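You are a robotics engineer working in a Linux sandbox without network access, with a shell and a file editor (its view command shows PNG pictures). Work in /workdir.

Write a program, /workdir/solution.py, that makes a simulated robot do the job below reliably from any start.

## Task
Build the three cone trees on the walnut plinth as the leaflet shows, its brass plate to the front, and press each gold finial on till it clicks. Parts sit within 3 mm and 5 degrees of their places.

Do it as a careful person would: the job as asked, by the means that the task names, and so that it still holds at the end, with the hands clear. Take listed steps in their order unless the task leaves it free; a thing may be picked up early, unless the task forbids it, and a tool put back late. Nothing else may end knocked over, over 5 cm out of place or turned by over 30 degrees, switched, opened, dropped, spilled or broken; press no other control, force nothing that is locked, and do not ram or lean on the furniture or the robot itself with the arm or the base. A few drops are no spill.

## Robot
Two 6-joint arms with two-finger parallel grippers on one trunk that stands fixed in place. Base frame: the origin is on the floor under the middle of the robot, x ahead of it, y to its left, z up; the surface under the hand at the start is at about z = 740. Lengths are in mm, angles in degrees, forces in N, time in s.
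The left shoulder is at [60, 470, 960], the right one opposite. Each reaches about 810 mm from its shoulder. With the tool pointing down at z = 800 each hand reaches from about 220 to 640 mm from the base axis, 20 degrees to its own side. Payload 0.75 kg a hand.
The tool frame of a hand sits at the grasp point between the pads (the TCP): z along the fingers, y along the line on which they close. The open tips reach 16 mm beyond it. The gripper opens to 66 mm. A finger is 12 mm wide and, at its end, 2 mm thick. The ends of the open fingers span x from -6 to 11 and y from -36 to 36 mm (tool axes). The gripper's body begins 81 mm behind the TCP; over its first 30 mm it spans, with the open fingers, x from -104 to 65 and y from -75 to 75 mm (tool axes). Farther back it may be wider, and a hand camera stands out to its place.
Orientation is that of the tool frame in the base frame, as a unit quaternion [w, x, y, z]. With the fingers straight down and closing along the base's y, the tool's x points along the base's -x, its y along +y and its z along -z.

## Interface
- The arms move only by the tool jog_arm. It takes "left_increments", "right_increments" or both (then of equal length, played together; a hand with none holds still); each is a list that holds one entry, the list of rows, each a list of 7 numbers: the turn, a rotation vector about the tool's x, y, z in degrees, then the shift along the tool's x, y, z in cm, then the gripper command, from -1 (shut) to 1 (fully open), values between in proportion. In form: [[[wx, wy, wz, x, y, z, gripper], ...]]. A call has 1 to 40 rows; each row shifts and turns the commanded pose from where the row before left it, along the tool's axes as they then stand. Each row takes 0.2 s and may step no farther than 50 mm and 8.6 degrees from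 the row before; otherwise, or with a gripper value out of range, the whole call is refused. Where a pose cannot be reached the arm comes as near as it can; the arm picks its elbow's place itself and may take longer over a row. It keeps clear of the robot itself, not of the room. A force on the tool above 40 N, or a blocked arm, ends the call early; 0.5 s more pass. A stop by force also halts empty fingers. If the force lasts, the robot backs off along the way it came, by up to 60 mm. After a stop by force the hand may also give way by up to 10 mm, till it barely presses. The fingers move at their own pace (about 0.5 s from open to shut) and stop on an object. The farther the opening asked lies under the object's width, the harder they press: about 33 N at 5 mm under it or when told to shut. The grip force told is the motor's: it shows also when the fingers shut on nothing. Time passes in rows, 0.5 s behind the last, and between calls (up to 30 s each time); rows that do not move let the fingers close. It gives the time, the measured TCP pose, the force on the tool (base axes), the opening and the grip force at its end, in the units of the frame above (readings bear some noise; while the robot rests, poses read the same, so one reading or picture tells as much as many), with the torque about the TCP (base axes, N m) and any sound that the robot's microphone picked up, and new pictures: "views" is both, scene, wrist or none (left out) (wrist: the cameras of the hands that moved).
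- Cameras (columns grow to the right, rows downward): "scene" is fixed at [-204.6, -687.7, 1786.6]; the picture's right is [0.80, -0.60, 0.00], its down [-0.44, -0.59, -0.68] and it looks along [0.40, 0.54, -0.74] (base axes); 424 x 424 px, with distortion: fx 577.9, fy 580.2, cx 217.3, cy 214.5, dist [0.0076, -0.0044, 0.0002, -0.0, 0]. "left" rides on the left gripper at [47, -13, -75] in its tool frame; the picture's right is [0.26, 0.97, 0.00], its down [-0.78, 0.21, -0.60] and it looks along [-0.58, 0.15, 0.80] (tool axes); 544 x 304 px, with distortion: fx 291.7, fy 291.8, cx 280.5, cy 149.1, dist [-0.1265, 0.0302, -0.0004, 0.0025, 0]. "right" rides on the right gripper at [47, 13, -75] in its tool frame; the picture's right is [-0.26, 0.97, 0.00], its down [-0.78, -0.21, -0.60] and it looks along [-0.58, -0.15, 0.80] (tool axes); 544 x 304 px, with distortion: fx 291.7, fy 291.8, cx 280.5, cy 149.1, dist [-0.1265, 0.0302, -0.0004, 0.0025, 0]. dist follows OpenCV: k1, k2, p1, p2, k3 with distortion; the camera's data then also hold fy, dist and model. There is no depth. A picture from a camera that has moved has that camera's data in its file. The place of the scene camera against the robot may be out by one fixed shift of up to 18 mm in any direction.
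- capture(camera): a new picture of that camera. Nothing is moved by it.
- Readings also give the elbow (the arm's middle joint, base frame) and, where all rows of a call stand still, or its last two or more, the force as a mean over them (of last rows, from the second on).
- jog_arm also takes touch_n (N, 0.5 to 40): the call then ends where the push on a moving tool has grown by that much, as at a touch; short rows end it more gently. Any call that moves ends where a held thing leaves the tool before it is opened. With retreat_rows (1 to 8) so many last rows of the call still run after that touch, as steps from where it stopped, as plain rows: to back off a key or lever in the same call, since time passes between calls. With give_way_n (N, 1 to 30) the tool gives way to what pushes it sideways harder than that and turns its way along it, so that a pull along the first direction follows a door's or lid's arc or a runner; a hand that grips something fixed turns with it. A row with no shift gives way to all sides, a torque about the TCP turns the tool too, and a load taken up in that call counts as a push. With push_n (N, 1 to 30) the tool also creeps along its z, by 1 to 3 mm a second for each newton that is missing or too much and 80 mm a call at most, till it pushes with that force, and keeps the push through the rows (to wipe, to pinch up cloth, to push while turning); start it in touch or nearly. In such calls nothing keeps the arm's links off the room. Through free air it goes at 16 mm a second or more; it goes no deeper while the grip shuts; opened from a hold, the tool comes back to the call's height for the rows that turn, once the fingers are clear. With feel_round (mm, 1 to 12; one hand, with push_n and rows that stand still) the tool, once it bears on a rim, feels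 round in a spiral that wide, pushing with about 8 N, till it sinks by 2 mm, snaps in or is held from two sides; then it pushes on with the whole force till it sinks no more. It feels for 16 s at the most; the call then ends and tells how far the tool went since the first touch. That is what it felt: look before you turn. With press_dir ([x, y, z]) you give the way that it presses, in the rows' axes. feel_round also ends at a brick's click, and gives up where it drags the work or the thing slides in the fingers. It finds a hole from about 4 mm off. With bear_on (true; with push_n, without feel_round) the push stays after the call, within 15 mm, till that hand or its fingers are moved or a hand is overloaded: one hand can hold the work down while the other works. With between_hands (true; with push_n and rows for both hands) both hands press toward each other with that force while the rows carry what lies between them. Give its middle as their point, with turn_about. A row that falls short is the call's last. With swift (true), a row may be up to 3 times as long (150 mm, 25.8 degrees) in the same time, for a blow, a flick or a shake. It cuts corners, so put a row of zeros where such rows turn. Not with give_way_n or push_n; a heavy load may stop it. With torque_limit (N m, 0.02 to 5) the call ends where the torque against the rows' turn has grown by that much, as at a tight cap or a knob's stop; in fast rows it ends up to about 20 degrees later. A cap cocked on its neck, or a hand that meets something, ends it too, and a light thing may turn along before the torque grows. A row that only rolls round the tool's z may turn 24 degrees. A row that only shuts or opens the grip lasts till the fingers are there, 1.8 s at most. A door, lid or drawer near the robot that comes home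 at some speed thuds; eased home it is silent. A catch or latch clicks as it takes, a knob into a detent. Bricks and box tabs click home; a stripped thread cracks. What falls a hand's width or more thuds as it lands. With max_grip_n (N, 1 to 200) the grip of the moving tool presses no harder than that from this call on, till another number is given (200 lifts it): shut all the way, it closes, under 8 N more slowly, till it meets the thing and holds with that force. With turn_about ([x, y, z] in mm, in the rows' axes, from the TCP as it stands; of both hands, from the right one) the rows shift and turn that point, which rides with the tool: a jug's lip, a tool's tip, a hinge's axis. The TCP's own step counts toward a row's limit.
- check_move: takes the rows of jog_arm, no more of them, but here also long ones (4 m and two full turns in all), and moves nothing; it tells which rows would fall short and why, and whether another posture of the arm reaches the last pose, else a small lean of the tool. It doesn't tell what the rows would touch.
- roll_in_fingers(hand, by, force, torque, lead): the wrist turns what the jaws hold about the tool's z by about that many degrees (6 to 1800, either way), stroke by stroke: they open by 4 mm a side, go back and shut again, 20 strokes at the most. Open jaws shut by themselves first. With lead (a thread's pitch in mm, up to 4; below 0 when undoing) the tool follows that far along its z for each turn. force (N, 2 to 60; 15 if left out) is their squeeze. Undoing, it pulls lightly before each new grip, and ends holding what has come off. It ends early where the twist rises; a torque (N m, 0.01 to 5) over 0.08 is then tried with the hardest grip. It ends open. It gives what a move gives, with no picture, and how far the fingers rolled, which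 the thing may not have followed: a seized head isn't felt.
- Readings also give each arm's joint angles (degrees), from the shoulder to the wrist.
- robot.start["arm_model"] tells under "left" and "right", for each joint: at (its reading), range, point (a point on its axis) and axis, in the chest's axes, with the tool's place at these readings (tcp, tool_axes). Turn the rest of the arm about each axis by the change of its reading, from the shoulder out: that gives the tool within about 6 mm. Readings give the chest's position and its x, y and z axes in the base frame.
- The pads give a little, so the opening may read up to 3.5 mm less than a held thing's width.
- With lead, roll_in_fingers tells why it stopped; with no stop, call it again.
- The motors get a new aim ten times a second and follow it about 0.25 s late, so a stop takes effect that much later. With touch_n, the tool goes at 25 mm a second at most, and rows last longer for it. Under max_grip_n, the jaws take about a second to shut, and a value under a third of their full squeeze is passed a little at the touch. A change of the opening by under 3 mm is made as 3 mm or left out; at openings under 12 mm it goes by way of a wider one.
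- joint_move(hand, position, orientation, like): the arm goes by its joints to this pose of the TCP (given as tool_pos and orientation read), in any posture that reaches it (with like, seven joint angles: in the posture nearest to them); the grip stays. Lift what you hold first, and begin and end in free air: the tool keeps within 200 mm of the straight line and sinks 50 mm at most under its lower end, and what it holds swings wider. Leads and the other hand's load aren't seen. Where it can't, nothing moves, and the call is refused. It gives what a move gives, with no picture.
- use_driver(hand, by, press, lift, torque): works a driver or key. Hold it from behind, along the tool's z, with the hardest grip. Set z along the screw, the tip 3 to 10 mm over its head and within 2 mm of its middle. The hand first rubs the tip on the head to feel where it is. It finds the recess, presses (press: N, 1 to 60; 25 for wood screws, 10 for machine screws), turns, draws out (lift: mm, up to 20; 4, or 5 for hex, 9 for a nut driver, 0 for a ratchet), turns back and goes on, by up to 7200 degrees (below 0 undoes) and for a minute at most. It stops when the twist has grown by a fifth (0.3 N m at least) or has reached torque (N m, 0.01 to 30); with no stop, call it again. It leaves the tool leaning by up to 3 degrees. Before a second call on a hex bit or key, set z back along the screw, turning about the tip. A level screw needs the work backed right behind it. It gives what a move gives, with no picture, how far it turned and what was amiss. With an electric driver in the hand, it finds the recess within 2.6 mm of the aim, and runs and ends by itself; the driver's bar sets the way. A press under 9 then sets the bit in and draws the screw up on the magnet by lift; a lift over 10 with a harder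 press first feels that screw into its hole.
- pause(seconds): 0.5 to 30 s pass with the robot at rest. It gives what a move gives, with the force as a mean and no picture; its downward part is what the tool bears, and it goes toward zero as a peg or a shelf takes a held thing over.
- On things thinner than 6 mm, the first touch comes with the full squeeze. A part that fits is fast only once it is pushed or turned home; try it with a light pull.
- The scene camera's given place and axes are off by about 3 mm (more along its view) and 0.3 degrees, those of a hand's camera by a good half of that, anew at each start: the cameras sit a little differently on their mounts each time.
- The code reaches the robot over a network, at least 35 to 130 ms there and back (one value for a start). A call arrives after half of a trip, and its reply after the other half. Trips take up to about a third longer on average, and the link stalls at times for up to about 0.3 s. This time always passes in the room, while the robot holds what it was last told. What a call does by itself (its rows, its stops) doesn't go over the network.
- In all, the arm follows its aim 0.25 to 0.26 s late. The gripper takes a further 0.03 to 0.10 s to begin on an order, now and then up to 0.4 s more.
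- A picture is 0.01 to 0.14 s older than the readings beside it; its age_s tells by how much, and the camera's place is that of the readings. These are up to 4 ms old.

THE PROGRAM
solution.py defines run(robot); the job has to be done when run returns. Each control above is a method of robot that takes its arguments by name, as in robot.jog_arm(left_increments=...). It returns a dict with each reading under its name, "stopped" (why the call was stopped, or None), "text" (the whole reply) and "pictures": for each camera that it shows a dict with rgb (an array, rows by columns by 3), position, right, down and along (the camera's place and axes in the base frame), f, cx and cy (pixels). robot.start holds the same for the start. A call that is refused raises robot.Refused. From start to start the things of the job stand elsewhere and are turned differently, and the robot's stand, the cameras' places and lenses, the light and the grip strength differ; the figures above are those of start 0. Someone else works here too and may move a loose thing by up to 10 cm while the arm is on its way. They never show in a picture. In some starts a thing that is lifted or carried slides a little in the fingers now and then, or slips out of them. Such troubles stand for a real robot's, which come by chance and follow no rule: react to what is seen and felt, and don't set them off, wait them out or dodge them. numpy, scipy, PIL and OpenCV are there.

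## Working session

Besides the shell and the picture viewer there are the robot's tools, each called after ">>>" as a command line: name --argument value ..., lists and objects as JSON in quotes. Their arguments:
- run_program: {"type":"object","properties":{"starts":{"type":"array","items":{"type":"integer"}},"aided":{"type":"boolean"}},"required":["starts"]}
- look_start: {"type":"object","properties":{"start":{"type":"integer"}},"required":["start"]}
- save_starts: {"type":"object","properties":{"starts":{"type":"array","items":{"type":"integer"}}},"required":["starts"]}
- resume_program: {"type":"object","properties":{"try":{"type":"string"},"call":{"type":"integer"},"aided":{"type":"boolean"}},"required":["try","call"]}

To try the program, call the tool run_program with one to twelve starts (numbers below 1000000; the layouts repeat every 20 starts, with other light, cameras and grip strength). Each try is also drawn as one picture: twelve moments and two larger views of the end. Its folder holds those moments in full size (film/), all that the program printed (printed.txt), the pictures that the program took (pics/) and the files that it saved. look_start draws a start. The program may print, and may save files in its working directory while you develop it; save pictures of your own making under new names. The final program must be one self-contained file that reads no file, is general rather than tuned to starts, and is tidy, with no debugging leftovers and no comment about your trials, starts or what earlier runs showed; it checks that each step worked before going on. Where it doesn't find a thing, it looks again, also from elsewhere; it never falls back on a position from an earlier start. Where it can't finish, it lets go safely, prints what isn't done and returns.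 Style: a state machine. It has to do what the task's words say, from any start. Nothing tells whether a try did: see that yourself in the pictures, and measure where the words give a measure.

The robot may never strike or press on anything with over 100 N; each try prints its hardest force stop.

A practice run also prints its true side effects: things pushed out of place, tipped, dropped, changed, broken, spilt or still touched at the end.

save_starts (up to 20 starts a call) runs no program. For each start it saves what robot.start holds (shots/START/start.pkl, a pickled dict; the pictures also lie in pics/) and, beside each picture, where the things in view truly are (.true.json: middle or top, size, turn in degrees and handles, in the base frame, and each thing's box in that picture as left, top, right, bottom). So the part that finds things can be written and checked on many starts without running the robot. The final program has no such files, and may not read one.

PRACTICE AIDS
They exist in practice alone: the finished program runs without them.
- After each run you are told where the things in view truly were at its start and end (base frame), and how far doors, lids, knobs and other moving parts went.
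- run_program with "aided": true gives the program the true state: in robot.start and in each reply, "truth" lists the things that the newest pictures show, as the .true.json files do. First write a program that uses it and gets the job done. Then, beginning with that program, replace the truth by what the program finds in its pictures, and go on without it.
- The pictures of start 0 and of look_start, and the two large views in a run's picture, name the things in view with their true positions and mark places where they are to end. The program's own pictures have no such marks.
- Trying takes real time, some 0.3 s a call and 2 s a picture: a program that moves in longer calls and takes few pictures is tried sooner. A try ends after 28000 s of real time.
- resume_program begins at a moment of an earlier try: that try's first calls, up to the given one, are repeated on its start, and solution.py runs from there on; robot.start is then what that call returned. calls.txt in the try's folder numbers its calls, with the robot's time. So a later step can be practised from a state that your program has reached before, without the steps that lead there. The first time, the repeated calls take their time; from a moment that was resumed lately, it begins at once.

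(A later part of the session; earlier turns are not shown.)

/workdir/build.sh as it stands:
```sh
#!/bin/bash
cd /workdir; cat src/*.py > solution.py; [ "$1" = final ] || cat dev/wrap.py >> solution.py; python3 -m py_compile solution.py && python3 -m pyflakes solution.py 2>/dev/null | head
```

```bash
cd /workdir && cat src/44_calibrate.py src/46_find.py
```

```text
# ----------------------------------------------------------------------------- calibration

PLINTH_TOP = 774.0
HOLE_PITCH = 105.0
HOLE_LEVELS = np.array([766.0, PLINTH_TOP, 780.0, 826.0, 846.0, 866.0])


class Trouble(Exception):
    """A step did not work."""


class Calibration:
    """Finds the arms' errors from holes that show in several pictures (bundle adjustment)."""

    def __init__(self, views):
        self.views = views
        self.kins = list(dict.fromkeys(view.kin for view in views))
        found = [(i, uv, size) for i, view in enumerate(views) for uv, size in dark_holes(view)]
        self.owner = np.array([i for i, _, _ in found], int)
        self.size = np.array([size for _, _, size in found])
        self.local = np.array([views[i].rays(uv)[0] @ views[i].rot for i, uv, _ in found]).reshape(-1, 3)
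        self.arm = np.array([self.kins.index(views[i].kin) for i in self.owner], int)
        self.q = np.array([views[i].q for i in self.owner]).reshape(-1, 6)

    def sight_lines(self, cals):
        rots, eyes = np.zeros((len(self.q), 3, 3)), np.zeros((len(self.q), 3))
        for arm, (kin, cal) in enumerate(zip(self.kins, cals)):
            mine = self.arm == arm
            rots[mine], eyes[mine] = kin.camera(self.q[mine], cal)
        return rots, eyes, (rots @ self.local[..., None])[..., 0]

    def rough_wrist(self, arm):
        """Tries wrist errors on a grid and keeps those under which the most holes coincide."""
        kin, mine = self.kins[arm], self.arm == arm
        apart = self.owner[mine][:, None] != self.owner[mine]
        best = -1.0
        for wrist in itertools.product(np.arange(-9, 9.1, 1.5), np.arange(-6, 6.1, 1.5), np.arange(-9, 9.1, 3)):
            cal = CAL_START.copy()
            cal[3:6] = wrist
            rots, eyes = kin.camera(self.q[mine], cal)
            rays = (rots @ self.local[mine][..., None])[..., 0]
            spots = eyes + rays * ((PLINTH_TOP - eyes[:, 2]) / rays[:, 2])[:, None]
            score = (np.exp(-((spots[:, None] - spots) ** 2).sum(-1) / (2 * 9.0 ** 2)) * apart).sum()
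            if score > best:
                best, kin.cal = score, cal

    def gather(self, use, levels, within):
        """Groups sightings into holes: a list of (place, sighting numbers)."""
        _, eyes, rays = self.sight_lines([kin.cal for kin in self.kins])
        ranges = (np.array(levels)[:, None] - eyes[:, 2]) / rays[:, 2]
        places = (eyes + ranges[..., None] * rays)[:, use].reshape(-1, 3)
        towards = places[:, None] - eyes
        radius = np.linalg.norm(towards, axis=-1) * self.size
        miss = np.linalg.norm(np.cross(towards, rays), axis=-1)
        near = np.exp(-0.5 * (miss / within) ** 2) * (miss < 2 * within) * (np.abs(radius - HOLE_RADIUS) < 1.2) * use
        holes = []
        while len(places):
            best = near.sum(1).argmax()
            members = np.flatnonzero(near[best])
            if len(members) < 3:
                break
            holes.append((places[best], members))
            near[:, members] = 0
        return holes

    def adjust(self, holes, firmness):
        """Fits the arms' errors and the holes' places; firmness is each height's spread."""
        members = np.concatenate([members for _, members in holes])
        which = np.repeat(np.arange(len(holes)), [len(members) for _, members in holes])
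        guess = np.array([place for place, _ in holes])
        count = len(CAL_START) * len(self.kins)

        def misses(x):
            cals, places = x[:count].reshape(len(self.kins), -1), x[count:].reshape(-1, 3)
            rots, eyes, _ = self.sight_lines(cals)
            seen = unit(((places[which] - eyes[members])[:, None] @ rots[members])[:, 0])
            sights = (seen - self.local[members]).ravel() / 0.0008
            heights = (places[:, 2] - guess[:, 2]) / firmness
            doubtful = np.concatenate([sights, heights])
            return np.concatenate([np.sign(doubtful) * np.sqrt(4 * np.log1p(doubtful ** 2 / 4)),
                                   ((cals - CAL_START) / CAL_SPREAD).ravel()])

        start = np.concatenate([kin.cal for kin in self.kins] + [guess.ravel()])
        x = least_squares(misses, start, x_scale="jac", max_nfev=40, ftol=1e-4).x
        for kin, cal in zip(self.kins, x[:count].reshape(len(self.kins), -1)):
            kin.cal = cal
        return [(place, members) for place, (_, members) in zip(x[count:].reshape(-1, 3), holes)]

    def solve(self):
        """Calibrates both arms; returns the holes' places, the plinth's three first."""
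        rows, others = [], []
        for arm in range(len(self.kins)):
            self.rough_wrist(arm)
            for within in (8.0, 4.0):
                holes = self.gather(self.arm == arm, [PLINTH_TOP], within)
                if len(holes) < 3:
                    raise Trouble("too few holes were seen")
                holes = self.adjust(holes, 8.0)
            row = plinth_row([place for place, _ in holes])
            rows.append([holes[i] for i in row])
            others += [hole for i, hole in enumerate(holes) if i not in row]
        plinth = [(np.mean([place for place, _ in same], 0) * [1, 1, 0] + PLINTH_TOP * UP,
                   np.concatenate([members for _, members in same])) for same in zip(*rows)]
        self.adjust(plinth + others, np.array([0.1] * 3 + [20.0] * len(others)))
        for within, firmness in ((1.5, 2.0), (0.7, 0.3)):
            holes = self.adjust(self.gather(self.arm >= 0, HOLE_LEVELS, within), firmness)
        for view in self.views:
            view.place()
        places = [place for place, _ in holes]
        row = plinth_row(places)
        return [places[i] for i in row] + [place for i, place in enumerate(places) if i not in row]


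def plinth_row(places):
    """Numbers of the three holes that lie as the plinth's do, from right to left."""
    def misfit(row):
        a, b, c = (places[i] for i in row)
        return np.linalg.norm(a + c - 2 * b) + abs(np.linalg.norm(c - a) - 2 * HOLE_PITCH) / 2 + abs(c[2] - a[2])

    order = sorted((i for i, place in enumerate(places) if abs(place[2] - PLINTH_TOP) < 20), key=lambda i: places[i][1])
    row = min(itertools.combinations(order, 3), key=misfit, default=None)
    if row is None or misfit(row) > 10:
        raise Trouble("the plinth was not found")
    return list(row)


# ----------------------------------------------------------------------------- finding parts

class Plan:
    """Top-down maps of a patch of the table, put together from several pictures."""

    CELL = 2.0

    def __init__(self, views, low, high):
        self.views = views
        xs, ys = (np.arange(a, b, self.CELL) for a, b in zip(low, high))
        self.grid = np.stack(np.meshgrid(xs, ys, [0.0], indexing="ij"), -1)[:, :, 0]
        self.levels = {}

    def level(self, height):
        """Mean edge directions, as doubled angles, on a level plane."""
        if height not in self.levels:
            coarse, size = self.grid[::4, ::4] + height * UP, self.grid.shape[1::-1]
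            edges, weights = 0.0, 0.0
            cells = np.stack(np.meshgrid(np.arange(size[0]), np.arange(size[1])), -1).astype(np.float32) / 4
            for view in self.views:
                near = np.clip(400 / np.linalg.norm(coarse - view.eye, axis=-1), 0, 1.3) ** 3
                seen = cv2.erode((view.sees(coarse) * near).astype(np.float32), np.ones((3, 3)))
                weight = cv2.remap(seen, cells, None, cv2.INTER_LINEAR)[..., None]
                uv = cv2.remap(view.project(coarse).astype(np.float32), cells, None, cv2.INTER_LINEAR)
                light = cv2.remap(view.light, uv, None, cv2.INTER_LINEAR)
                dx, dy = (cv2.Sobel(light, -1, i, 1 - i, scale=0.125) for i in (0, 1))
                xx, yy, xy = ((a * b).sum(2) for a, b in ((dx, dx), (dy, dy), (dx, dy)))
                floor = (0.12 * cv2.remap(view.level, uv, None, cv2.INTER_LINEAR)) ** 2 + 1e-9
                edges = edges + weight * np.dstack([xx - yy, 2 * xy]) / (xx + yy + floor)[..., None]
                weights = weights + weight
            self.levels[height] = edges / (weights + 0.5)
        return self.levels[height]

    def match(self, corners, height):
        """How well a closed, level outline about each cell lies on edges."""
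        reach = int(np.abs(corners).max() / self.CELL) + 4
        kernel, total = np.zeros((2 * reach + 1, 2 * reach + 1, 2)), 0.0
        for a, b in zip(corners, np.roll(corners, -1, 0)):
            length, twice = np.linalg.norm(b - a), 2 * np.arctan2(*(b - a)[1::-1])
            count = int(2 * length) + 1
            cells = np.rint((a + np.outer((np.arange(count) + 0.5) / count, b - a)) / self.CELL).astype(int) + reach
            np.add.at(kernel, (cells[:, 0], cells[:, 1]), -length / count * np.array([np.cos(twice), np.sin(twice)]))
            total += length
        kernel, edges = cv2.GaussianBlur(kernel, (0, 0), 0.5) / total, self.level(height)
        return sum(cv2.filter2D(edges[..., k], -1, kernel[..., k], borderType=cv2.BORDER_CONSTANT) for k in (0, 1))

    def best_turn(self, corners, height, angles):
        """For each cell the best match of an outline turned by one of the angles, and that angle."""
        best, turns = -np.inf, 0.0
        for angle in angles:
            scores = self.match(corners @ about(2, angle).T, height)
            best, turns = np.maximum(best, scores), np.where(scores > best, angle, turns)
        return best, turns

    def peaks(self, scores, count, apart=10.0):
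        size = 2 * int(apart / self.CELL) + 1
        tops = scores >= cv2.dilate(scores, np.ones((size, size)))
        order = np.argsort(-scores[tops])[:count]
        return [tuple(cell) for cell in np.argwhere(tops)[order]]


def rectangle(depth, width):
    return np.array([[-1, -1, 0], [1, -1, 0], [1, 1, 0], [-1, 1, 0]]) * [depth / 2, width / 2, 0]


TABLE_TOP = 738.0
BOARD_TOP = 746.0
STANDING = (2.0, 2.0, 0.3, 0.3, 0.3, 0.0)
TILTED = (2.5, 2.5, 2.0, 3.5, 3.5, 0.0)
LYING = (1.5, 1.5, 0.5, 1.0, 1.0, 6.0)
TABLE_AREA = (180.0, -640.0), (780.0, 640.0)
LEAST_MATCH = {"spool": 0.42, "disc": 0.42, "cone": 0.4, "collar": 0.3, "finial": 0.3}
LEAST_SUPPORT = {"rod": 0.28, "spool": 0.38, "disc": 0.38, "cone": 0.4, "collar": 0.3, "finial": 0.38}


def nearest_views(views, point, count=6):
    return sorted((view for view in views if view.sees(point)), key=lambda view: np.linalg.norm(view.eye - point))[:count]


def gold(view, points, middle):
    """How golden (0 to 1) points look: gold has far less blue than what lies round the middle."""
    light = sample(view.light, view.project(np.vstack([middle + 26 * RING, points])))
    blue = light[:, 2] / (light.sum(1) + 0.003)
    return np.clip(1 - blue[len(RING):] / np.median(blue[:len(RING)]), 0, 1)


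def finial_pose(standing, views):
    """A finial stands, unless its gold spike shows beside the ball."""
    ball = standing.at(BALL)
    axes = heading(np.arange(0, 360, 7.5))
    golden, counts = 0.0, 0.5
    for view in views:
        spikes = ball + 14.5 * axes
        clear = view.sees(spikes) & (np.linalg.norm(np.cross(spikes - ball, unit(ball - view.eye)), axis=1) > 12.8)
        golden, counts = golden + clear * gold(view, spikes, ball), counts + clear
    if np.max(golden / counts) < 0.35:
        return standing
    axis = unit(np.maximum(golden / counts - 0.25, 0) ** 2 @ axes)
    return Pose(ball - BALL * axis, axis)


def fit_finial(standing, views, spread):
    """The pose of a finial whose ball is about where a standing one's would be, and its support."""
    standing, _ = fit_pose(BALL_SHAPE, standing, views, spread)
    if not views or np.mean([gold(view, standing.at(BALL) + 6 * RING, standing.at(BALL)) for view in views]) < 0.5:
        return standing, 0.0
    guess = finial_pose(standing, views)
    if guess is standing:
        return fit_pose(FINIAL, standing, views, STANDING, BALL)
    pose, support = fit_pose(FINIAL, guess, views, LYING, BALL)
    # What looks like the spike may be the side of a ball that lies a little farther that way.
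    guesses = [Pose(guess.at(BALL + 2) - BALL * axis, axis) for axis in about(2, np.arange(90, 271, 45)) @ guess.axis]
    turned, better = best_fit(FINIAL, guesses, views, (2, 2, 0.5, 1, 1, 12), BALL)
    return (turned, better) if better > support + 0.1 else (pose, support)


def resting_pose(kind, spot, views, board):
    """The way that a part rests with its top over a spot, and how well the pictures bear it out."""
    shape, spot = kind.shape, spot * [1, 1, 0]
    local = (spot - board.middle) @ board.rot
    beyond = np.abs(local[:2]) - board.half[:2]
    outward = board.rot[:, beyond.argmax()] * np.sign(local[beyond.argmax()])
    views = nearest_views(views, spot + (BOARD_TOP + shape.height / 2) * UP)
    if kind.role == "finial":
        return fit_finial(Pose(spot + (BOARD_TOP if beyond.max() < 0 else TABLE_TOP) * UP), views, STANDING)
    fits = []
    if beyond.max() < 3:
        fits.append(fit_pose(shape, Pose(spot + BOARD_TOP * UP), views, STANDING))
    if beyond.max() > shape.radius - 3:
        fits.append(fit_pose(shape, Pose(spot + TABLE_TOP * UP), views, STANDING))
    if 0 < beyond.max() < shape.radius + 12:
        axis = unit(UP + outward * 8 / (1.4 * shape.radius + 5))
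        guess = Pose(spot + (BOARD_TOP - 2.5) * UP - shape.height * axis * [1, 1, 0], axis)
        fits.append(fit_pose(shape, guess, views, TILTED, shape.height))
    return max(fits, key=lambda fit: fit[1])


def ring_match(plan, kind, floor):
    return np.mean([plan.match(radius * RING, floor + height) for radius, height in kind.rings], 0)


def find_upright(plan, kind, board, known, wanted):
    """Up to so many further parts of a kind that stand (finials may lie) clear of the known ones."""
    scores = ring_match(plan, kind, BOARD_TOP)
    found = []
    for cell in plan.peaks(scores, 14):
        spot = plan.grid[cell] + (BOARD_TOP + 10) * UP
        if len(found) == wanted or scores[cell] < LEAST_MATCH[kind.role]:
            break
        if any(thing.distance(spot) < min(kind.shape.radius - 6, 10) for thing in known + found):
            continue
        pose, support = resting_pose(kind, spot, plan.views, board)
        if support > LEAST_SUPPORT[kind.role]:
            found.append(Part(kind, pose))
    return found


def overlaps(part, things):
    return (gaps(part.surface(), things) < 1).mean() > 0.55 or gaps(part.middle(), things) < 1


def fallen_guesses(plan, kind):
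    """Poses, upright or lying and at any level up to the plinth's, with their outlines' matches; the best first."""
    shape, guesses = kind.shape, []
    side = np.array([[z - shape.height / 2, r, 0] for r, z in shape.outline])
    angles = np.arange(0, 360 if kind.taper else 180, 600 / shape.height)
    if kind.role == "rod":
        angles = angles[np.abs(angles % 90 - 45) < 41]  # The edges of board and table look like rods.
    for floor in (BOARD_TOP - 3, BOARD_TOP + 12, PLINTH_TOP):
        if kind.rings:
            scores = ring_match(plan, kind, floor)
            guesses += [(scores[cell], Pose(plan.grid[cell] + floor * UP)) for cell in plan.peaks(scores, 30)]
        if kind.role in ("rod", "spool", "cone"):
            level = kind.lying(floor * UP, 0).at(shape.height / 2)[2]
            scores, turns = plan.best_turn(np.vstack([side, side[::-1] * [1, -1, 1]]), level, angles)
            guesses += [(scores[cell], kind.lying(plan.grid[cell] + floor * UP, turns[cell]))
                        for cell in plan.peaks(scores, 30, 20)]
    return sorted(guesses, key=lambda guess: -guess[0])


def find_fallen(plan, kind, known):
    """A part of that kind wherever it has come to rest, in a list of one or none."""
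    shape, middle, is_rod, fits = kind.shape, kind.shape.height / 2, kind.role == "rod", []
    spread = np.append([3, 3, 5], np.array([1, 1, 0.5]) * min(9, 300 / middle))
    guesses = (guess for match, guess in fallen_guesses(plan, kind)
               if match > 0.52 * is_rod and not overlaps(Part(kind, guess), known))
    for guess in itertools.islice(guesses, 16):
        views = nearest_views(plan.views, guess.at(middle))
        if kind.role == "finial":
            fits.append(fit_finial(guess, views, (2, 2, 4, 0, 0, 0)))
            continue
        pose = fit_pose(shape, guess, views, spread, middle)[0]
        for pose in [pose] + [Pose(pose.at(shape.height), -pose.axis)] * is_rod:
            fits.append(fit_pose(shape, pose, views, spread / 2, middle))
    fits = sorted((fit for fit in fits if fit[1] > (0.3 if is_rod else 0.41)), key=lambda fit: -fit[1])
    return [part for part in (Part(kind, pose) for pose, _ in fits) if not overlaps(part, known)][:1]


def find_board(plan):
    """The board under the parts, by the three edges that the robot's stand cannot hide."""
    scores, angles = plan.best_turn(rectangle(380, 900)[[0, 1, 2, 3, 2, 1]], BOARD_TOP, np.arange(-6, 6.1, 0.5))
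    cell = plan.peaks(scores, 1)[0]
    return Block(plan.grid[cell] + (BOARD_TOP - 4) * UP, (380, 900, 8), about(2, angles[cell]))


def find_plinth(plan, last):
    """The plinth's holes, by the outline of its top; it is turned about as it was last seen."""
    was = np.degrees(np.arctan2(last.rot[1, 0], last.rot[0, 0]))
    scores, angles = plan.best_turn(rectangle(90, 320), PLINTH_TOP, was + np.arange(-30, 30.1, 0.75))
    cell = plan.peaks(scores, 1)[0]
    if scores[cell] < 0.3:
        raise Trouble("the plinth was not found")
    middle, across = PLINTH_FACE.height / 2, heading(angles[cell] + 90)
    guess = Pose(plan.grid[cell] + PLINTH_TOP * UP - middle * across, across)
    pose, _ = fit_pose(PLINTH_FACE, guess, plan.views, (1.2, 1.2, 0.2, 0, 0, 0.5), middle)
    return pose.at(middle) + np.outer([-1, 0, 1], HOLE_PITCH * pose.axis)


def find_rack(plan, plinth):
    """The rack in which the rods come."""
    scores, angles = plan.best_turn(rectangle(30, 200), BOARD_TOP + 25, np.arange(-20.0, 21))
    scores[plinth.distance(plan.grid + PLINTH_TOP * UP) < 15] = 0
    cell = plan.peaks(scores, 1)[0]
    if scores[cell] < 0.4:
        raise Trouble("the rack was not found")
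    return Block(plan.grid[cell] + (BOARD_TOP + 12.5) * UP, (32, 202, 25), about(2, angles[cell]))


def find_rods(plan, rack, kinds):
    """Those of the rods that stand in the rack."""
    fits = []
    for offset in (-70, 0, 70):
        guess = Pose(rack.middle + offset * rack.rot[:, 1] - 12.5 * UP)
        views = nearest_views(plan.views, guess.at(135), 8)
        fits.append([fit_pose(kind.shape, guess, views, (2, 2, 0.2, 0.7, 0.7, 0)) for kind in kinds])
    orders = itertools.permutations(range(3), len(kinds))
    order = max(orders, key=lambda slots: sum(fits[s][i][1] for i, s in enumerate(slots)))
    return [Part(kinds[i], fits[s][i][0]) for i, s in enumerate(order) if fits[s][i][1] > LEAST_SUPPORT["rod"]]


def find_leaflet(plan, rack):
    """The leaflet on its stand, which leans back behind the rack."""
    scores, angles = plan.best_turn(rectangle(0, 420), TABLE_TOP, np.arange(-25.0, 26))
    behind = plan.grid - rack.middle
    scores[(behind[..., 0] < 75) | (behind[..., 0] > 200) | (np.abs(behind[..., 1]) > 200)] = 0
    cell = plan.peaks(scores, 1)[0]
    rot = about(2, angles[cell]) @ about(1, 22)
    return Block(plan.grid[cell] + TABLE_TOP * UP + rot @ [48, 0, 160], (100, 520, 360), rot)
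```

```bash
cd /workdir && cat src/60_plan.py
```

```text
# ----------------------------------------------------------------------------- choosing postures

AZIMUTHS = np.arange(-180, 180, 6.0)
LEANS = (35, 25, 45, 55, 70, 90, 18, 10)
STAND_OFF = 65.0
DESCENT = 6.0
HOVER = 17.0
LIFT = 45.0
PAD_MIDDLE = 3.0
# A finial is pressed with the palm, whose slot takes its spike, while the fingers stand open round the tree.
PALM = np.array([-1.2, 0.0, -68.7])
SPIKE = 17.0
PRESS_STAND_OFF = 88.0


def way_cost(q, gap, least=2.5):
    """Prefers room, and postures away from full stretch and from the joints' limits."""
    q = np.nan_to_num(q)
    excess = [(60 - q[..., 2]) / 22, (32 - q[..., 4]) / 9, (q[..., 4] - 105) / 9, np.abs(q[..., 3]) / 45,
              (np.abs(q[..., 5]) - 60) / 50]
    strain = sum(np.maximum(term, 0) ** 2 for term in excess).max(1)
    return np.where(gap >= least, strain + (np.maximum(12 - gap, 0) / 4) ** 2, np.inf)


def grip_pose(scene, part, rot):
    """Where the tool stands when it grips a part with that rotation, and by how much the floor holds it up."""
    kind = part.kind
    place = part.pose.at(kind.grip) - rot @ [PAD_MIDDLE, 0, kind.depth]
    halves = np.outer([-1, 1], [kind.width / 2, kind.opening / 2 + 2]).ravel()
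    tips = box((-1, 8), halves, (16.5,)) @ np.swapaxes(rot, -1, -2) + place[..., None, :]
    raised = np.maximum((scene.floor_at(tips) - 1.5 - tips[..., 2]).max(-1), 0)
    return place + raised[..., None] * UP, raised


def press_pose(finial, rot):
    return finial.pose.at(SPIKE) - rot @ PALM


def planned_load(kind, lean):
    """A part as it would sit in the fingers, in the tool's axes."""
    axis = UP @ attitude(0, lean)
    return Part(kind, Pose([PAD_MIDDLE, 0, kind.depth] - kind.grip * axis, axis))


def best_pick(kin, things, scene, part, lean):
    """The cost of the best way to pick a part up, with the tool's rotation and the fingers' opening."""
    kind = part.kind
    rots = frame_of(part.pose.axis) @ attitude(AZIMUTHS, lean)
    places, raised = grip_pose(scene, part, rots)
    ups, backs = np.array([0, 1, 0.6, 0])[:, None] * DESCENT, np.array([0, 0, 0.4, 1])[:, None] * STAND_OFF
    ways = places[:, None] + ups * UP - backs * rots[:, None, :, 2]
    others = [thing for thing in things if thing is not part]
    if not part.stands() and part.bounds()[0][2] > PLINTH_TOP - 8:
        others = [thing for thing in others if thing is not scene.plinth]
    floor = TABLE_TOP - 3
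    lifts = places[:, None] + np.array([[0, 0, 20], [0, 0, LIFT]])
    lifting = Space(kin, others, kind.width).along(rots[:, None], lifts, floor)[1]
    picks = []
    for opening, penalty in ((kind.opening, 0.0), (kind.width + 11, 2.5)):
        q, gap = Space(kin, others, opening).along(rots[:, None], ways, floor)
        own = Space(kin, [part], opening).along(rots[:, None], ways, floor)[1]
        gap = np.where((own > 1.5) & (raised < 6.5), np.minimum(gap, lifting), -1)
        cost = way_cost(q, gap) + (raised / 2.5) ** 2 + penalty
        picks.append((cost.min(), rots[cost.argmin()], opening))
    return min(picks, key=lambda pick: pick[0])


def best_seating(kin, things, load, seat, entry, least=5.5):
    """The cost of the best way to lower a load from entry into a pose, and the tool's rotation."""
    forward = unit(np.cross([0, 1, 0], load.pose.axis))
    upright = np.array([forward, np.cross(load.pose.axis, forward), load.pose.axis])
    rots = frame_of(seat.axis) @ about(2, AZIMUTHS) @ upright
    places = np.linspace(entry + HOVER * UP, seat.foot + 2 * UP, 5) - (rots @ load.pose.foot)[:, None]
    retreat = places[:, -1:] - np.array([[0.4], [1]]) * STAND_OFF * rots[:, None, :, 2]
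    ways = np.concatenate([places, retreat], 1)
    cost = way_cost(*Space(kin, things, load.kind.opening).along(rots[:, None], ways, BOARD_TOP - 1), least)
    return cost.min(), rots[cost.argmin()]


def best_press(kin, things, finial):
    """The cost of the best way to press a finial home, and the tool's rotation."""
    azimuths, leans = (grid.ravel() for grid in np.meshgrid(AZIMUTHS, (0, 5, 10, 15, 20, 25, 32)))
    rots = attitude(azimuths, leans)
    ways = press_pose(finial, rots)[:, None] - np.array([[0], [0.4], [1]]) * PRESS_STAND_OFF * rots[:, None, :, 2]
    others = [thing for thing in things if thing is not finial]
    q, gap = Space(kin, others, FULL_OPENING).along(rots[:, None], ways)
    # The arm is softest sideways, and the slot steadies the rod better if it doesn't run that way.
    sideways = np.maximum(55 - np.abs(np.nan_to_num(q[:, 0, 5])), 0)
    cost = way_cost(q, gap) + (leans / 14) ** 2 + (sideways / 35) ** 2
    return cost.min(), rots[cost.argmin()]


def vantages(space, eye, marks, near, ignoring, rng):
    """Up to two postures, close to a given one, from which the camera sees the marks from different sides.

    eye is the camera's view in the tool's axes."""
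    swing, lean, reach, u, v = rng.uniform((-65, 0, 100, 0.12, 0.15), (65, 42, 210, 0.88, 0.85), (1200, 5)).T
    across = space.kin.pose(near)[0][:, 1]
    rots = attitude(np.degrees(np.arctan2(-across[0], across[1])) + swing, lean)
    spots = eye.eye + reach[:, None] * eye.rays(np.column_stack([u, v]) * eye.size)
    places = marks[0] - (rots @ spots[..., None])[..., 0]
    seen = eye.sees((marks - places[:, None]) @ rots, 8).mean(1)
    keep = np.flatnonzero(seen > 0.5)
    q, gap = space.along(rots[keep, None], places[keep, None])
    keep, q, gap = keep[gap > 14], q[gap > 14], gap[gap > 14]
    if not len(keep):
        return []
    eyes = places[keep] + rots[keep] @ eye.eye
    lines = marks + np.linspace(0.05, 0.8, 16)[:, None, None, None] * (eyes[:, None] - marks)
    hidden = (gaps(lines, [thing for thing in space.things if thing not in ignoring]) < 1).any(0).mean(1)
    effort = np.linalg.norm((q[:, 0] - near) * JOINT_LEVERS, axis=1)
    cost = 12 * (1 - seen[keep] + hidden) + 0.5 * way_cost(q, gap - 10) + reach[keep] / 100 + effort / 300
    bearings = unit(eyes - marks[0])
    first = cost.argmin()
    apart = np.degrees(np.arccos(np.clip(bearings @ bearings[first], -1, 1)))
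    second = (cost + (np.maximum(40 - apart, 0) / 16) ** 2).argmin()
    return [q[i, 0] for i in dict.fromkeys((second, first))]
```

```bash
cd /workdir && ./build.sh final && wc -l solution.py && grep -n "open(\|pickle\|truth\|np.load\|imread" solution.py; cp solution.py tmp/solution_048.py
```

```text
2319 solution.py
```

>>> run_program --starts '[201,203,205,207,211,213,215,217,219,234,236,238]'

```text
start 201: the program ran to its end; ended at 1480 s after 1095 calls; force stops 0; side effects: none; picture: runs/048_start201/film.png
truly, at the start (base frame, mm): medium rod middle [540.0, -180.0, 832.0], turned -90.0 degrees; wooden spool middle [300.0, 63.0, 763.0], turned 36.0 degrees; medium disc middle [290.0, 135.0, 756.0], turned -90.0 degrees; striped tree cone middle [396.0, -339.0, 796.0], turned 51.0 degrees; daisy collar middle [522.0, 321.0, 756.0], turned -114.0 degrees; long rod middle [540.0, -40.0, 842.0], turned -90.0 degrees; wooden spool middle [497.0, -162.0, 763.0], turned 142.0 degrees; large disc middle [547.0, 199.0, 756.0], turned 17.0 degrees; paisley tree cone middle [525.0, -365.0, 806.0], turned -20.0 degrees; daisy collar middle [351.0, 335.0, 756.0], turned 63.0 degrees; short rod middle [540.0, -110.0, 822.0], turned -90.0 degrees; small disc middle [410.0, 175.0, 756.0], turned 44.0 degrees; brocade tree cone middle [290.0, -365.0, 786.0], turned 50.0 degrees; daisy collar middle [540.0, 107.0, 756.0], turned -7.0 degrees; gold finial middle [483.0, -478.0, 757.0], turned 51.0 degrees; gold finial middle [407.0, -464.0, 757.0], turned -63.0 degrees
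truly, at the end (base frame, mm): medium disc middle [404.0, -5.0, 818.0], turned -133.0 degrees; striped tree cone middle [405.0, -5.0, 861.0], turned 111.0 degrees; daisy collar middle [405.0, -5.0, 863.0], turned -126.0 degrees; wooden spool middle [405.0, -214.0, 791.0], turned 88.0 degrees; large disc middle [404.0, -110.0, 818.0], turned 114.0 degrees; paisley tree cone middle [404.0, -109.0, 871.0], turned 16.0 degrees; daisy collar middle [404.0, -215.0, 843.0], turned 46.0 degrees; small disc middle [405.0, -214.0, 818.0], turned -13.0 degrees; brocade tree cone middle [404.0, -215.0, 851.0], turned 90.0 degrees; daisy collar middle [404.0, -109.0, 883.0], turned -3.0 degrees; gold finial middle [404.0, -4.0, 928.0], turned 64.0 degrees; gold finial middle [404.0, -109.0, 948.0], turned 71.0 degrees; gold finial middle [405.0, -214.0, 908.0], turned -8.0 degrees
trouble: the large disc was not seen where it had been
trouble: the finial was not seen where it had been

start 203: the program ran to its end; ended at 1253 s after 977 calls; force stops 0; side effects: none; picture: runs/048_start203/film.png
truly, at the start (base frame, mm): medium rod middle [590.0, -80.0, 832.0], turned -90.0 degrees; wooden spool middle [598.0, 172.0, 763.0], turned 2.0 degrees; medium disc middle [340.0, 235.0, 756.0], turned -90.0 degrees; striped tree cone middle [455.0, -265.0, 796.0], turned -90.0 degrees; daisy collar middle [555.0, 360.0, 756.0], turned -90.0 degrees; long rod middle [590.0, 60.0, 842.0], turned -90.0 degrees; wooden spool middle [373.0, 168.0, 763.0], turned 89.0 degrees; large disc middle [606.0, 250.0, 756.0], turned 75.0 degrees; paisley tree cone middle [578.0, -285.0, 806.0], turned 120.0 degrees; daisy collar middle [466.0, 390.0, 756.0], turned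 -45.0 degrees; short rod middle [590.0, -10.0, 822.0], turned -90.0 degrees; wooden spool middle [504.0, 193.0, 763.0], turned 157.0 degrees; small disc middle [473.0, 267.0, 756.0], turned -73.0 degrees; brocade tree cone middle [364.0, -281.0, 786.0], turned -2.0 degrees; daisy collar middle [369.0, 333.0, 756.0], turned -2.0 degrees; gold finial middle [545.0, -380.0, 761.0], turned -90.0 degrees
truly, at the end (base frame, mm): medium disc middle [453.0, 95.0, 818.0], turned -167.0 degrees; striped tree cone middle [454.0, 95.0, 861.0], turned 6.0 degrees; daisy collar middle [454.0, -11.0, 883.0], turned -174.0 degrees; wooden spool middle [453.0, 95.0, 791.0], turned 53.0 degrees; large disc middle [455.0, -10.0, 818.0], turned 34.0 degrees; paisley tree cone middle [454.0, -11.0, 871.0], turned 173.0 degrees; daisy collar middle [454.0, 95.0, 863.0], turned -118.0 degrees; wooden spool middle [455.0, -114.0, 791.0], turned -109.0 degrees; small disc middle [455.0, -114.0, 818.0], turned -164.0 degrees; brocade tree cone middle [455.0, -115.0, 851.0], turned 52.0 degrees; daisy collar middle [455.0, -115.0, 843.0], turned -105.0 degrees; gold finial middle [455.0, -10.0, 948.0], turned -23.0 degrees; gold finial middle [453.0, 95.0, 928.0], turned 161.0 degrees; gold finial middle [455.0, -114.0, 908.0], turned 12.0 degrees
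trouble: the medium rod has slid in the fingers

start 205: the program ran to its end; ended at 1138 s after 876 calls; force stops 0; side effects: none; picture: runs/048_start205/film.png
truly, at the start (base frame, mm): medium rod middle [490.0, -30.0, 832.0], turned -90.0 degrees; wooden spool middle [462.0, -107.0, 763.0], turned -128.0 degrees; medium disc middle [240.0, 285.0, 756.0], turned -90.0 degrees; striped tree cone middle [355.0, -215.0, 796.0], turned -90.0 degrees; daisy collar middle [523.0, 427.0, 756.0], turned -9.0 degrees; long rod middle [490.0, 110.0, 842.0], turned -90.0 degrees; wooden spool middle [468.0, 190.0, 763.0], turned -71.0 degrees; large disc middle [480.0, 309.0, 756.0], turned 28.0 degrees; paisley tree cone middle [485.0, -243.0, 806.0], turned -136.0 degrees; daisy collar middle [372.0, 473.0, 756.0], turned -124.0 degrees; short rod middle [490.0, 40.0, 822.0], turned -90.0 degrees; small disc middle [371.0, 324.0, 756.0], turned -120.0 degrees; brocade tree cone middle [268.0, -223.0, 786.0], turned -124.0 degrees; daisy collar middle [265.0, 412.0, 756.0], turned -102.0 degrees; gold finial middle [445.0, -330.0, 761.0], turned -90.0 degrees; gold finial middle [337.0, -336.0, 757.0], turned 6.0 degrees
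truly, at the end (base frame, mm): wooden spool middle [356.0, 39.0, 791.0], turned -121.0 degrees; medium disc middle [357.0, 144.0, 818.0], turned 25.0 degrees; striped tree cone middle [358.0, 144.0, 861.0], turned -170.0 degrees; daisy collar middle [356.0, 37.0, 883.0], turned -110.0 degrees; wooden spool middle [357.0, 144.0, 791.0], turned -109.0 degrees; large disc middle [356.0, 38.0, 818.0], turned -52.0 degrees; paisley tree cone middle [356.0, 37.0, 871.0], turned -136.0 degrees; daisy collar middle [358.0, 144.0, 863.0], turned 145.0 degrees; brocade tree cone middle [355.0, -67.0, 851.0], turned -165.0 degrees; daisy collar middle [355.0, -67.0, 843.0], turned 108.0 degrees; gold finial middle [356.0, 37.0, 948.0], turned -84.0 degrees; gold finial middle [357.0, 144.0, 928.0], turned 154.0 degrees; gold finial middle [356.0, -67.0, 908.0], turned -157.0 degrees

start 207: the program ran to its end; ended at 1214 s after 913 calls; force stops 0; side effects: none; picture: runs/048_start207/film.png
truly, at the start (base frame, mm): medium rod middle [490.0, 20.0, 832.0], turned -90.0 degrees; wooden spool middle [557.0, 168.0, 760.0], turned -27.0 degrees; medium disc middle [270.0, 322.0, 756.0], turned 79.0 degrees; striped tree cone middle [355.0, -165.0, 796.0], turned -90.0 degrees; daisy collar middle [378.0, 545.0, 755.0], turned -165.0 degrees; long rod middle [490.0, 160.0, 842.0], turned -90.0 degrees; wooden spool middle [554.0, 96.0, 761.0], turned -54.0 degrees; large disc middle [502.0, 327.0, 756.0], turned -106.0 degrees; paisley tree cone middle [475.0, -165.0, 806.0], turned -20.0 degrees; daisy collar middle [494.0, 434.0, 756.0], turned 91.0 degrees; short rod middle [490.0, 90.0, 822.0], turned -90.0 degrees; wooden spool middle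 [437.0, 59.0, 763.0], turned 1.0 degrees; small disc middle [377.0, 365.0, 756.0], turned -161.0 degrees; brocade tree cone middle [265.0, -161.0, 786.0], turned 126.0 degrees; daisy collar middle [255.0, 460.0, 756.0], turned -90.0 degrees; gold finial middle [432.0, -293.0, 757.0], turned 51.0 degrees
truly, at the end (base frame, mm): wooden spool middle [355.0, 194.0, 791.0], turned 22.0 degrees; medium disc middle [355.0, 194.0, 818.0], turned 17.0 degrees; striped tree cone middle [355.0, 193.0, 861.0], turned -35.0 degrees; daisy collar middle [355.0, 193.0, 863.0], turned 74.0 degrees; paisley tree cone middle [355.0, 89.0, 871.0], turned 32.0 degrees; daisy collar middle [355.0, 89.0, 883.0], turned 144.0 degrees; gold finial middle [356.0, 194.0, 928.0], turned 160.0 degrees

start 211: the program ran to its end; ended at 1271 s after 918 calls; force stops 0; side effects: none; picture: runs/048_start211/film.png
truly, at the start (base frame, mm): medium rod middle [490.0, 20.0, 832.0], turned -90.0 degrees; wooden spool middle [451.0, 185.0, 763.0], turned -167.0 degrees; medium disc middle [240.0, 335.0, 756.0], turned -90.0 degrees; striped tree cone middle [355.0, -165.0, 796.0], turned -90.0 degrees; daisy collar middle [455.0, 435.0, 756.0], turned -165.0 degrees; long rod middle [490.0, 160.0, 842.0], turned -90.0 degrees; wooden spool middle [443.0, -14.0, 763.0], turned -94.0 degrees; large disc middle [470.0, 335.0, 756.0], turned -90.0 degrees; paisley tree cone middle [457.0, -152.0, 806.0], turned -63.0 degrees; daisy collar middle [471.0, 545.0, 755.0], turned -111.0 degrees; short rod middle [490.0, 90.0, 822.0], turned -90.0 degrees; wooden spool middle [264.0, 27.0, 763.0], turned 0.0 degrees; small disc middle [352.0, 379.0, 756.0], turned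 -145.0 degrees; brocade tree cone middle [240.0, -165.0, 786.0], turned 50.0 degrees; daisy collar middle [254.0, 494.0, 756.0], turned 99.0 degrees; gold finial middle [444.0, -266.0, 757.0], turned -157.0 degrees
truly, at the end (base frame, mm): wooden spool middle [354.0, 194.0, 791.0], turned 12.0 degrees; medium disc middle [354.0, 195.0, 818.0], turned -30.0 degrees; striped tree cone middle [354.0, 194.0, 861.0], turned -37.0 degrees; daisy collar middle [354.0, 194.0, 863.0], turned 135.0 degrees; paisley tree cone middle [355.0, 89.0, 871.0], turned -8.0 degrees; daisy collar middle [355.0, 89.0, 883.0], turned 137.0 degrees; wooden spool middle [356.0, -16.0, 791.0], turned 0.0 degrees; brocade tree cone middle [355.0, -15.0, 851.0], turned 68.0 degrees
trouble: the small disc did not go all the way down

start 213: the program ran to its end; ended at 1197 s after 875 calls; force stops 0; side effects: none; picture: runs/048_start213/film.png
truly, at the start (base frame, mm): medium rod middle [490.0, -30.0, 832.0], turned -90.0 degrees; wooden spool middle [329.0, 248.0, 763.0], turned 86.0 degrees; medium disc middle [240.0, 285.0, 756.0], turned -90.0 degrees; striped tree cone middle [363.0, -228.0, 796.0], turned -40.0 degrees; daisy collar middle [518.0, 409.0, 756.0], turned 69.0 degrees; long rod middle [490.0, 110.0, 842.0], turned -90.0 degrees; wooden spool middle [439.0, 109.0, 763.0], turned -22.0 degrees; large disc middle [470.0, 285.0, 756.0], turned -90.0 degrees; paisley tree cone middle [475.0, -215.0, 806.0], turned -20.0 degrees; daisy collar middle [419.0, 442.0, 756.0], turned -15.0 degrees; short rod middle [490.0, 40.0, 822.0], turned -90.0 degrees; wooden spool middle [265.0, 74.0, 763.0], turned -100.0 degrees; small disc middle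 [334.0, 339.0, 756.0], turned -159.0 degrees; brocade tree cone middle [240.0, -215.0, 786.0], turned 50.0 degrees; daisy collar middle [316.0, 486.0, 756.0], turned 129.0 degrees; gold finial middle [432.0, -340.0, 757.0], turned 30.0 degrees
truly, at the end (base frame, mm): wooden spool middle [354.0, 39.0, 791.0], turned -100.0 degrees; medium disc middle [355.0, 143.0, 818.0], turned -34.0 degrees; striped tree cone middle [356.0, 145.0, 861.0], turned 98.0 degrees; daisy collar middle [355.0, -67.0, 843.0], turned -38.0 degrees; wooden spool middle [355.0, 144.0, 791.0], turned 154.0 degrees; large disc middle [354.0, 38.0, 818.0], turned -179.0 degrees; paisley tree cone middle [355.0, 39.0, 871.0], turned -20.0 degrees; daisy collar middle [355.0, 39.0, 883.0], turned -166.0 degrees; wooden spool middle [355.0, -67.0, 791.0], turned -94.0 degrees; small disc middle [355.0, -67.0, 818.0], turned 90.0 degrees; brocade tree cone middle [355.0, -67.0, 851.0], turned 98.0 degrees; daisy collar middle [356.0, 145.0, 863.0], turned 41.0 degrees; gold finial middle [355.0, 144.0, 928.0], turned 158.0 degrees; gold finial middle [355.0, -66.0, 908.0], turned 13.0 degrees; gold finial middle [354.0, 39.0, 948.0], turned 61.0 degrees

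start 215: the program ran to its end; ended at 1463 s after 1068 calls; force stops 1, the hardest at 40 N; side effects: none; picture: runs/048_start215/film.png
truly, at the start (base frame, mm): medium rod middle [540.0, -30.0, 832.0], turned -90.0 degrees; wooden spool middle [323.0, 129.0, 763.0], turned 0.0 degrees; medium disc middle [290.0, 285.0, 756.0], turned -90.0 degrees; striped tree cone middle [406.0, -226.0, 796.0], turned -99.0 degrees; daisy collar middle [540.0, 365.0, 756.0], turned -133.0 degrees; long rod middle [540.0, 110.0, 842.0], turned -90.0 degrees; wooden spool middle [280.0, 70.0, 763.0], turned -90.0 degrees; large disc middle [523.0, 258.0, 756.0], turned -117.0 degrees; paisley tree cone middle [537.0, -238.0, 806.0], turned 38.0 degrees; daisy collar middle [433.0, 477.0, 756.0], turned 19.0 degrees; short rod middle [540.0, 40.0, 822.0], turned -90.0 degrees; wooden spool middle [316.0, -69.0, 763.0], turned 38.0 degrees; small disc middle [414.0, 315.0, 756.0], turned -98.0 degrees; brocade tree cone middle [290.0, -215.0, 786.0], turned 50.0 degrees; daisy collar middle [337.0, 456.0, 756.0], turned -7.0 degrees; gold finial middle [495.0, -330.0, 761.0], turned -90.0 degrees
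truly, at the end (base frame, mm): medium disc middle [406.0, 144.0, 818.0], turned -151.0 degrees; striped tree cone middle [406.0, 144.0, 861.0], turned -171.0 degrees; daisy collar middle [405.0, -66.0, 843.0], turned 136.0 degrees; paisley tree cone middle [405.0, 39.0, 871.0], turned 38.0 degrees; daisy collar middle [405.0, 39.0, 883.0], turned -93.0 degrees; wooden spool middle [407.0, 144.0, 791.0], turned 98.0 degrees; daisy collar middle [406.0, 144.0, 863.0], turned -89.0 degrees; gold finial middle [406.0, 39.0, 948.0], turned -86.0 degrees; gold finial middle [407.0, 144.0, 928.0], turned 169.0 degrees
trouble: the right arm stopped early: stopped in row 8 (right hand): the force on the tool passed its limit at 40 N (the readings are from after the stop); the commanded pose is now the measured one

start 217: the program ran to its end; ended at 1219 s after 872 calls; force stops 0; side effects: none; picture: runs/048_start217/film.png
truly, at the start (base frame, mm): medium rod middle [490.0, -80.0, 832.0], turned -90.0 degrees; wooden spool middle [258.0, 80.0, 763.0], turned -2.0 degrees; medium disc middle [266.0, 207.0, 756.0], turned 93.0 degrees; striped tree cone middle [353.0, -285.0, 796.0], turned 127.0 degrees; daisy collar middle [305.0, 310.0, 756.0], turned -127.0 degrees; long rod middle [490.0, 60.0, 842.0], turned -90.0 degrees; wooden spool middle [460.0, 103.0, 763.0], turned -153.0 degrees; large disc middle [472.0, 214.0, 756.0], turned -34.0 degrees; paisley tree cone middle [480.0, -291.0, 806.0], turned -121.0 degrees; daisy collar middle [277.0, 431.0, 756.0], turned -77.0 degrees; short rod middle [490.0, -10.0, 822.0], turned -90.0 degrees; wooden spool middle [251.0, -115.0, 763.0], turned 160.0 degrees; small disc middle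 [459.0, 445.0, 755.0], turned 124.0 degrees; brocade tree cone middle [240.0, -265.0, 786.0], turned 50.0 degrees; daisy collar middle [366.0, 222.0, 756.0], turned 7.0 degrees; gold finial middle [445.0, -380.0, 761.0], turned -90.0 degrees
truly, at the end (base frame, mm): medium disc middle [354.0, 93.0, 818.0], turned 120.0 degrees; striped tree cone middle [355.0, 93.0, 861.0], turned -120.0 degrees; daisy collar middle [355.0, 93.0, 863.0], turned -171.0 degrees; large disc middle [354.0, -12.0, 818.0], turned -119.0 degrees; paisley tree cone middle [354.0, -13.0, 871.0], turned -61.0 degrees; daisy collar middle [353.0, -117.0, 843.0], turned 123.0 degrees; brocade tree cone middle [353.0, -117.0, 851.0], turned 110.0 degrees; daisy collar middle [354.0, -13.0, 883.0], turned -49.0 degrees; gold finial middle [355.0, -117.0, 908.0], turned -6.0 degrees; gold finial middle [354.0, 93.0, 928.0], turned -173.0 degrees; gold finial middle [354.0, -13.0, 948.0], turned 145.0 degrees

start 219: the program ran to its end; ended at 1447 s after 1032 calls; force stops 0; side effects: none; picture: runs/048_start219/film.png
truly, at the start (base frame, mm): medium rod middle [540.0, -130.0, 832.0], turned -90.0 degrees; wooden spool middle [537.0, 109.0, 763.0], turned -38.0 degrees; medium disc middle [290.0, 185.0, 756.0], turned -90.0 degrees; striped tree cone middle [405.0, -315.0, 796.0], turned -90.0 degrees; daisy collar middle [545.0, 331.0, 756.0], turned -127.0 degrees; long rod middle [540.0, 10.0, 842.0], turned -90.0 degrees; wooden spool middle [280.0, -30.0, 763.0], turned -90.0 degrees; large disc middle [540.0, 195.0, 756.0], turned -72.0 degrees; paisley tree cone middle [525.0, -315.0, 806.0], turned -20.0 degrees; daisy collar middle [422.0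, 355.0, 756.0], turned 135.0 degrees; short rod middle [540.0, -60.0, 822.0], turned -90.0 degrees; wooden spool middle [313.0, -140.0, 763.0], turned -33.0 degrees; small disc middle [393.0, 253.0, 756.0], turned -45.0 degrees; brocade tree cone middle [290.0, -315.0, 786.0], turned 50.0 degrees; daisy collar middle [313.0, 370.0, 756.0], turned 155.0 degrees; gold finial middle [481.0, -417.0, 757.0], turned -177.0 degrees
truly, at the end (base frame, mm): medium disc middle [404.0, 45.0, 818.0], turned -145.0 degrees; striped tree cone middle [403.0, 45.0, 861.0], turned -129.0 degrees; daisy collar middle [403.0, 45.0, 863.0], turned 160.0 degrees; wooden spool middle [405.0, -165.0, 791.0], turned -108.0 degrees; large disc middle [405.0, -60.0, 818.0], turned -127.0 degrees; paisley tree cone middle [405.0, -60.0, 871.0], turned 3.0 degrees; daisy collar middle [405.0, -165.0, 843.0], turned 33.0 degrees; small disc middle [406.0, -165.0, 818.0], turned -147.0 degrees; brocade tree cone middle [405.0, -165.0, 851.0], turned 12.0 degrees; daisy collar middle [405.0, -60.0, 883.0], turned 14.0 degrees; gold finial middle [405.0, -60.0, 948.0], turned 160.0 degrees; gold finial middle [405.0, -164.0, 908.0], turned -99.0 degrees; gold finial middle [404.0, 45.0, 928.0], turned 147.0 degrees
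trouble: the paisley cone was not seen where it had been

start 234: the program ran to its end; ended at 1483 s after 1060 calls; force stops 0; side effects: none; picture: runs/048_start234/film.png
truly, at the start (base frame, mm): medium rod middle [490.0, -80.0, 832.0], turned -90.0 degrees; wooden spool middle [230.0, 90.0, 763.0], turned -90.0 degrees; medium disc middle [240.0, 235.0, 756.0], turned -90.0 degrees; striped tree cone middle [355.0, -265.0, 796.0], turned -90.0 degrees; daisy collar middle [499.0, 374.0, 756.0], turned 83.0 degrees; long rod middle [490.0, 60.0, 842.0], turned -90.0 degrees; wooden spool middle [440.0, -43.0, 763.0], turned 93.0 degrees; large disc middle [521.0, 257.0, 756.0], turned -129.0 degrees; paisley tree cone middle [463.0, -256.0, 806.0], turned 1.0 degrees; daisy collar middle [362.0, 423.0, 756.0], turned 155.0 degrees; short rod middle [490.0, -10.0, 822.0], turned -90.0 degrees; wooden spool middle [260.0, 161.0, 763.0], turned -28.0 degrees; small disc middle [359.0, 219.0, 756.0], turned 95.0 degrees; brocade tree cone middle [240.0, -265.0, 786.0], turned 50.0 degrees; daisy collar middle [267.0, 401.0, 756.0], turned 120.0 degrees; gold finial middle [445.0, -380.0, 761.0], turned -90.0 degrees
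truly, at the end (base frame, mm): wooden spool middle [355.0, 94.0, 791.0], turned 175.0 degrees; medium disc middle [355.0, 94.0, 818.0], turned -35.0 degrees; striped tree cone middle [356.0, 94.0, 861.0], turned -145.0 degrees; daisy collar middle [354.0, -11.0, 883.0], turned -51.0 degrees; wooden spool middle [354.0, -11.0, 791.0], turned -17.0 degrees; large disc middle [354.0, -11.0, 818.0], turned 154.0 degrees; paisley tree cone middle [354.0, -11.0, 871.0], turned 7.0 degrees; daisy collar middle [356.0, 94.0, 863.0], turned 16.0 degrees; brocade tree cone middle [355.0, -117.0, 851.0], turned 9.0 degrees; daisy collar middle [355.0, -117.0, 843.0], turned -34.0 degrees; gold finial middle [354.0, -11.0, 948.0], turned -85.0 degrees; gold finial middle [355.0, -117.0, 908.0], turned -126.0 degrees; gold finial middle [354.0, 94.0, 928.0], turned -176.0 degrees
trouble: the spool was not seen where it had been

start 236: the program ran to its end; ended at 1339 s after 969 calls; force stops 0; side effects: none; picture: runs/048_start236/film.png
truly, at the start (base frame, mm): medium rod middle [490.0, -30.0, 832.0], turned -90.0 degrees; wooden spool middle [251.0, 212.0, 763.0], turned -29.0 degrees; medium disc middle [240.0, 285.0, 756.0], turned -90.0 degrees; striped tree cone middle [367.0, -199.0, 796.0], turned 43.0 degrees; daisy collar middle [493.0, 486.0, 756.0], turned 18.0 degrees; long rod middle [490.0, 110.0, 842.0], turned -90.0 degrees; wooden spool middle [261.0, 102.0, 763.0], turned -19.0 degrees; large disc middle [472.0, 330.0, 756.0], turned 97.0 degrees; paisley tree cone middle [475.0, -215.0, 806.0], turned -20.0 degrees; daisy collar middle [378.0, 373.0, 756.0], turned -47.0 degrees; short rod middle [490.0, 40.0, 822.0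], turned -90.0 degrees; wooden spool middle [230.0, 0.0, 763.0], turned -90.0 degrees; small disc middle [340.0, 275.0, 756.0], turned 29.0 degrees; brocade tree cone middle [277.0, -216.0, 786.0], turned 2.0 degrees; daisy collar middle [339.0, 477.0, 756.0], turned 13.0 degrees; gold finial middle [440.0, -347.0, 757.0], turned -104.0 degrees
truly, at the end (base frame, mm): wooden spool middle [354.0, 144.0, 791.0], turned 1.0 degrees; medium disc middle [355.0, 144.0, 818.0], turned 36.0 degrees; striped tree cone middle [354.0, 144.0, 861.0], turned -22.0 degrees; daisy collar middle [355.0, -66.0, 843.0], turned 6.0 degrees; large disc middle [354.0, 39.0, 818.0], turned 179.0 degrees; paisley tree cone middle [354.0, 39.0, 871.0], turned -26.0 degrees; daisy collar middle [354.0, 144.0, 863.0], turned 26.0 degrees; small disc middle [354.0, -67.0, 818.0], turned 55.0 degrees; brocade tree cone middle [355.0, -66.0, 851.0], turned -35.0 degrees; daisy collar middle [354.0, 39.0, 883.0], turned 79.0 degrees; gold finial middle [355.0, 144.0, 928.0], turned 107.0 degrees; gold finial middle [354.0, -67.0, 908.0], turned -124.0 degrees; gold finial middle [354.0, 39.0, 948.0], turned -171.0 degrees

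start 238: the program ran to its end; ended at 1380 s after 1051 calls; force stops 0; side effects: none; picture: runs/048_start238/film.png
truly, at the start (base frame, mm): medium rod middle [540.0, -180.0, 832.0], turned -90.0 degrees; wooden spool middle [298.0, -12.0, 763.0], turned -123.0 degrees; medium disc middle [290.0, 135.0, 756.0], turned -90.0 degrees; striped tree cone middle [390.0, -354.0, 796.0], turned 175.0 degrees; daisy collar middle [512.0, 317.0, 756.0], turned 101.0 degrees; long rod middle [540.0, -40.0, 842.0], turned -90.0 degrees; wooden spool middle [306.0, -213.0, 763.0], turned -20.0 degrees; large disc middle [535.0, 174.0, 756.0], turned -83.0 degrees; paisley tree cone middle [538.0, -356.0, 806.0], turned -34.0 degrees; daisy collar middle [422.0, 292.0, 756.0], turned -70.0 degrees; short rod middle [540.0, -110.0, 822.0], turned -90.0 degrees; wooden spool middle [280.0, -150.0, 763.0], turned -90.0 degrees; small disc middle [379.0, 178.0, 756.0], turned 127.0 degrees; brocade tree cone middle [290.0, -365.0, 786.0], turned 50.0 degrees; daisy collar middle [328.0, 283.0, 756.0], turned 131.0 degrees; gold finial middle [495.0, -480.0, 761.0], turned -90.0 degrees
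truly, at the end (base frame, mm): wooden spool middle [405.0, -215.0, 791.0], turned -160.0 degrees; striped tree cone middle [404.0, -5.0, 861.0], turned -113.0 degrees; daisy collar middle [404.0, -112.0, 883.0], turned -24.0 degrees; large disc middle [404.0, -110.0, 818.0], turned -7.0 degrees; paisley tree cone middle [404.0, -112.0, 871.0], turned 14.0 degrees; daisy collar middle [404.0, -5.0, 863.0], turned -29.0 degrees; wooden spool middle [405.0, -110.0, 791.0], turned 5.0 degrees; small disc middle [405.0, -215.0, 818.0], turned 45.0 degrees; brocade tree cone middle [407.0, -215.0, 851.0], turned 101.0 degrees; daisy collar middle [407.0, -215.0, 843.0], turned 103.0 degrees; gold finial middle [406.0, -215.0, 908.0], turned -28.0 degrees; gold finial middle [404.0, -111.0, 948.0], turned -155.0 degrees
```

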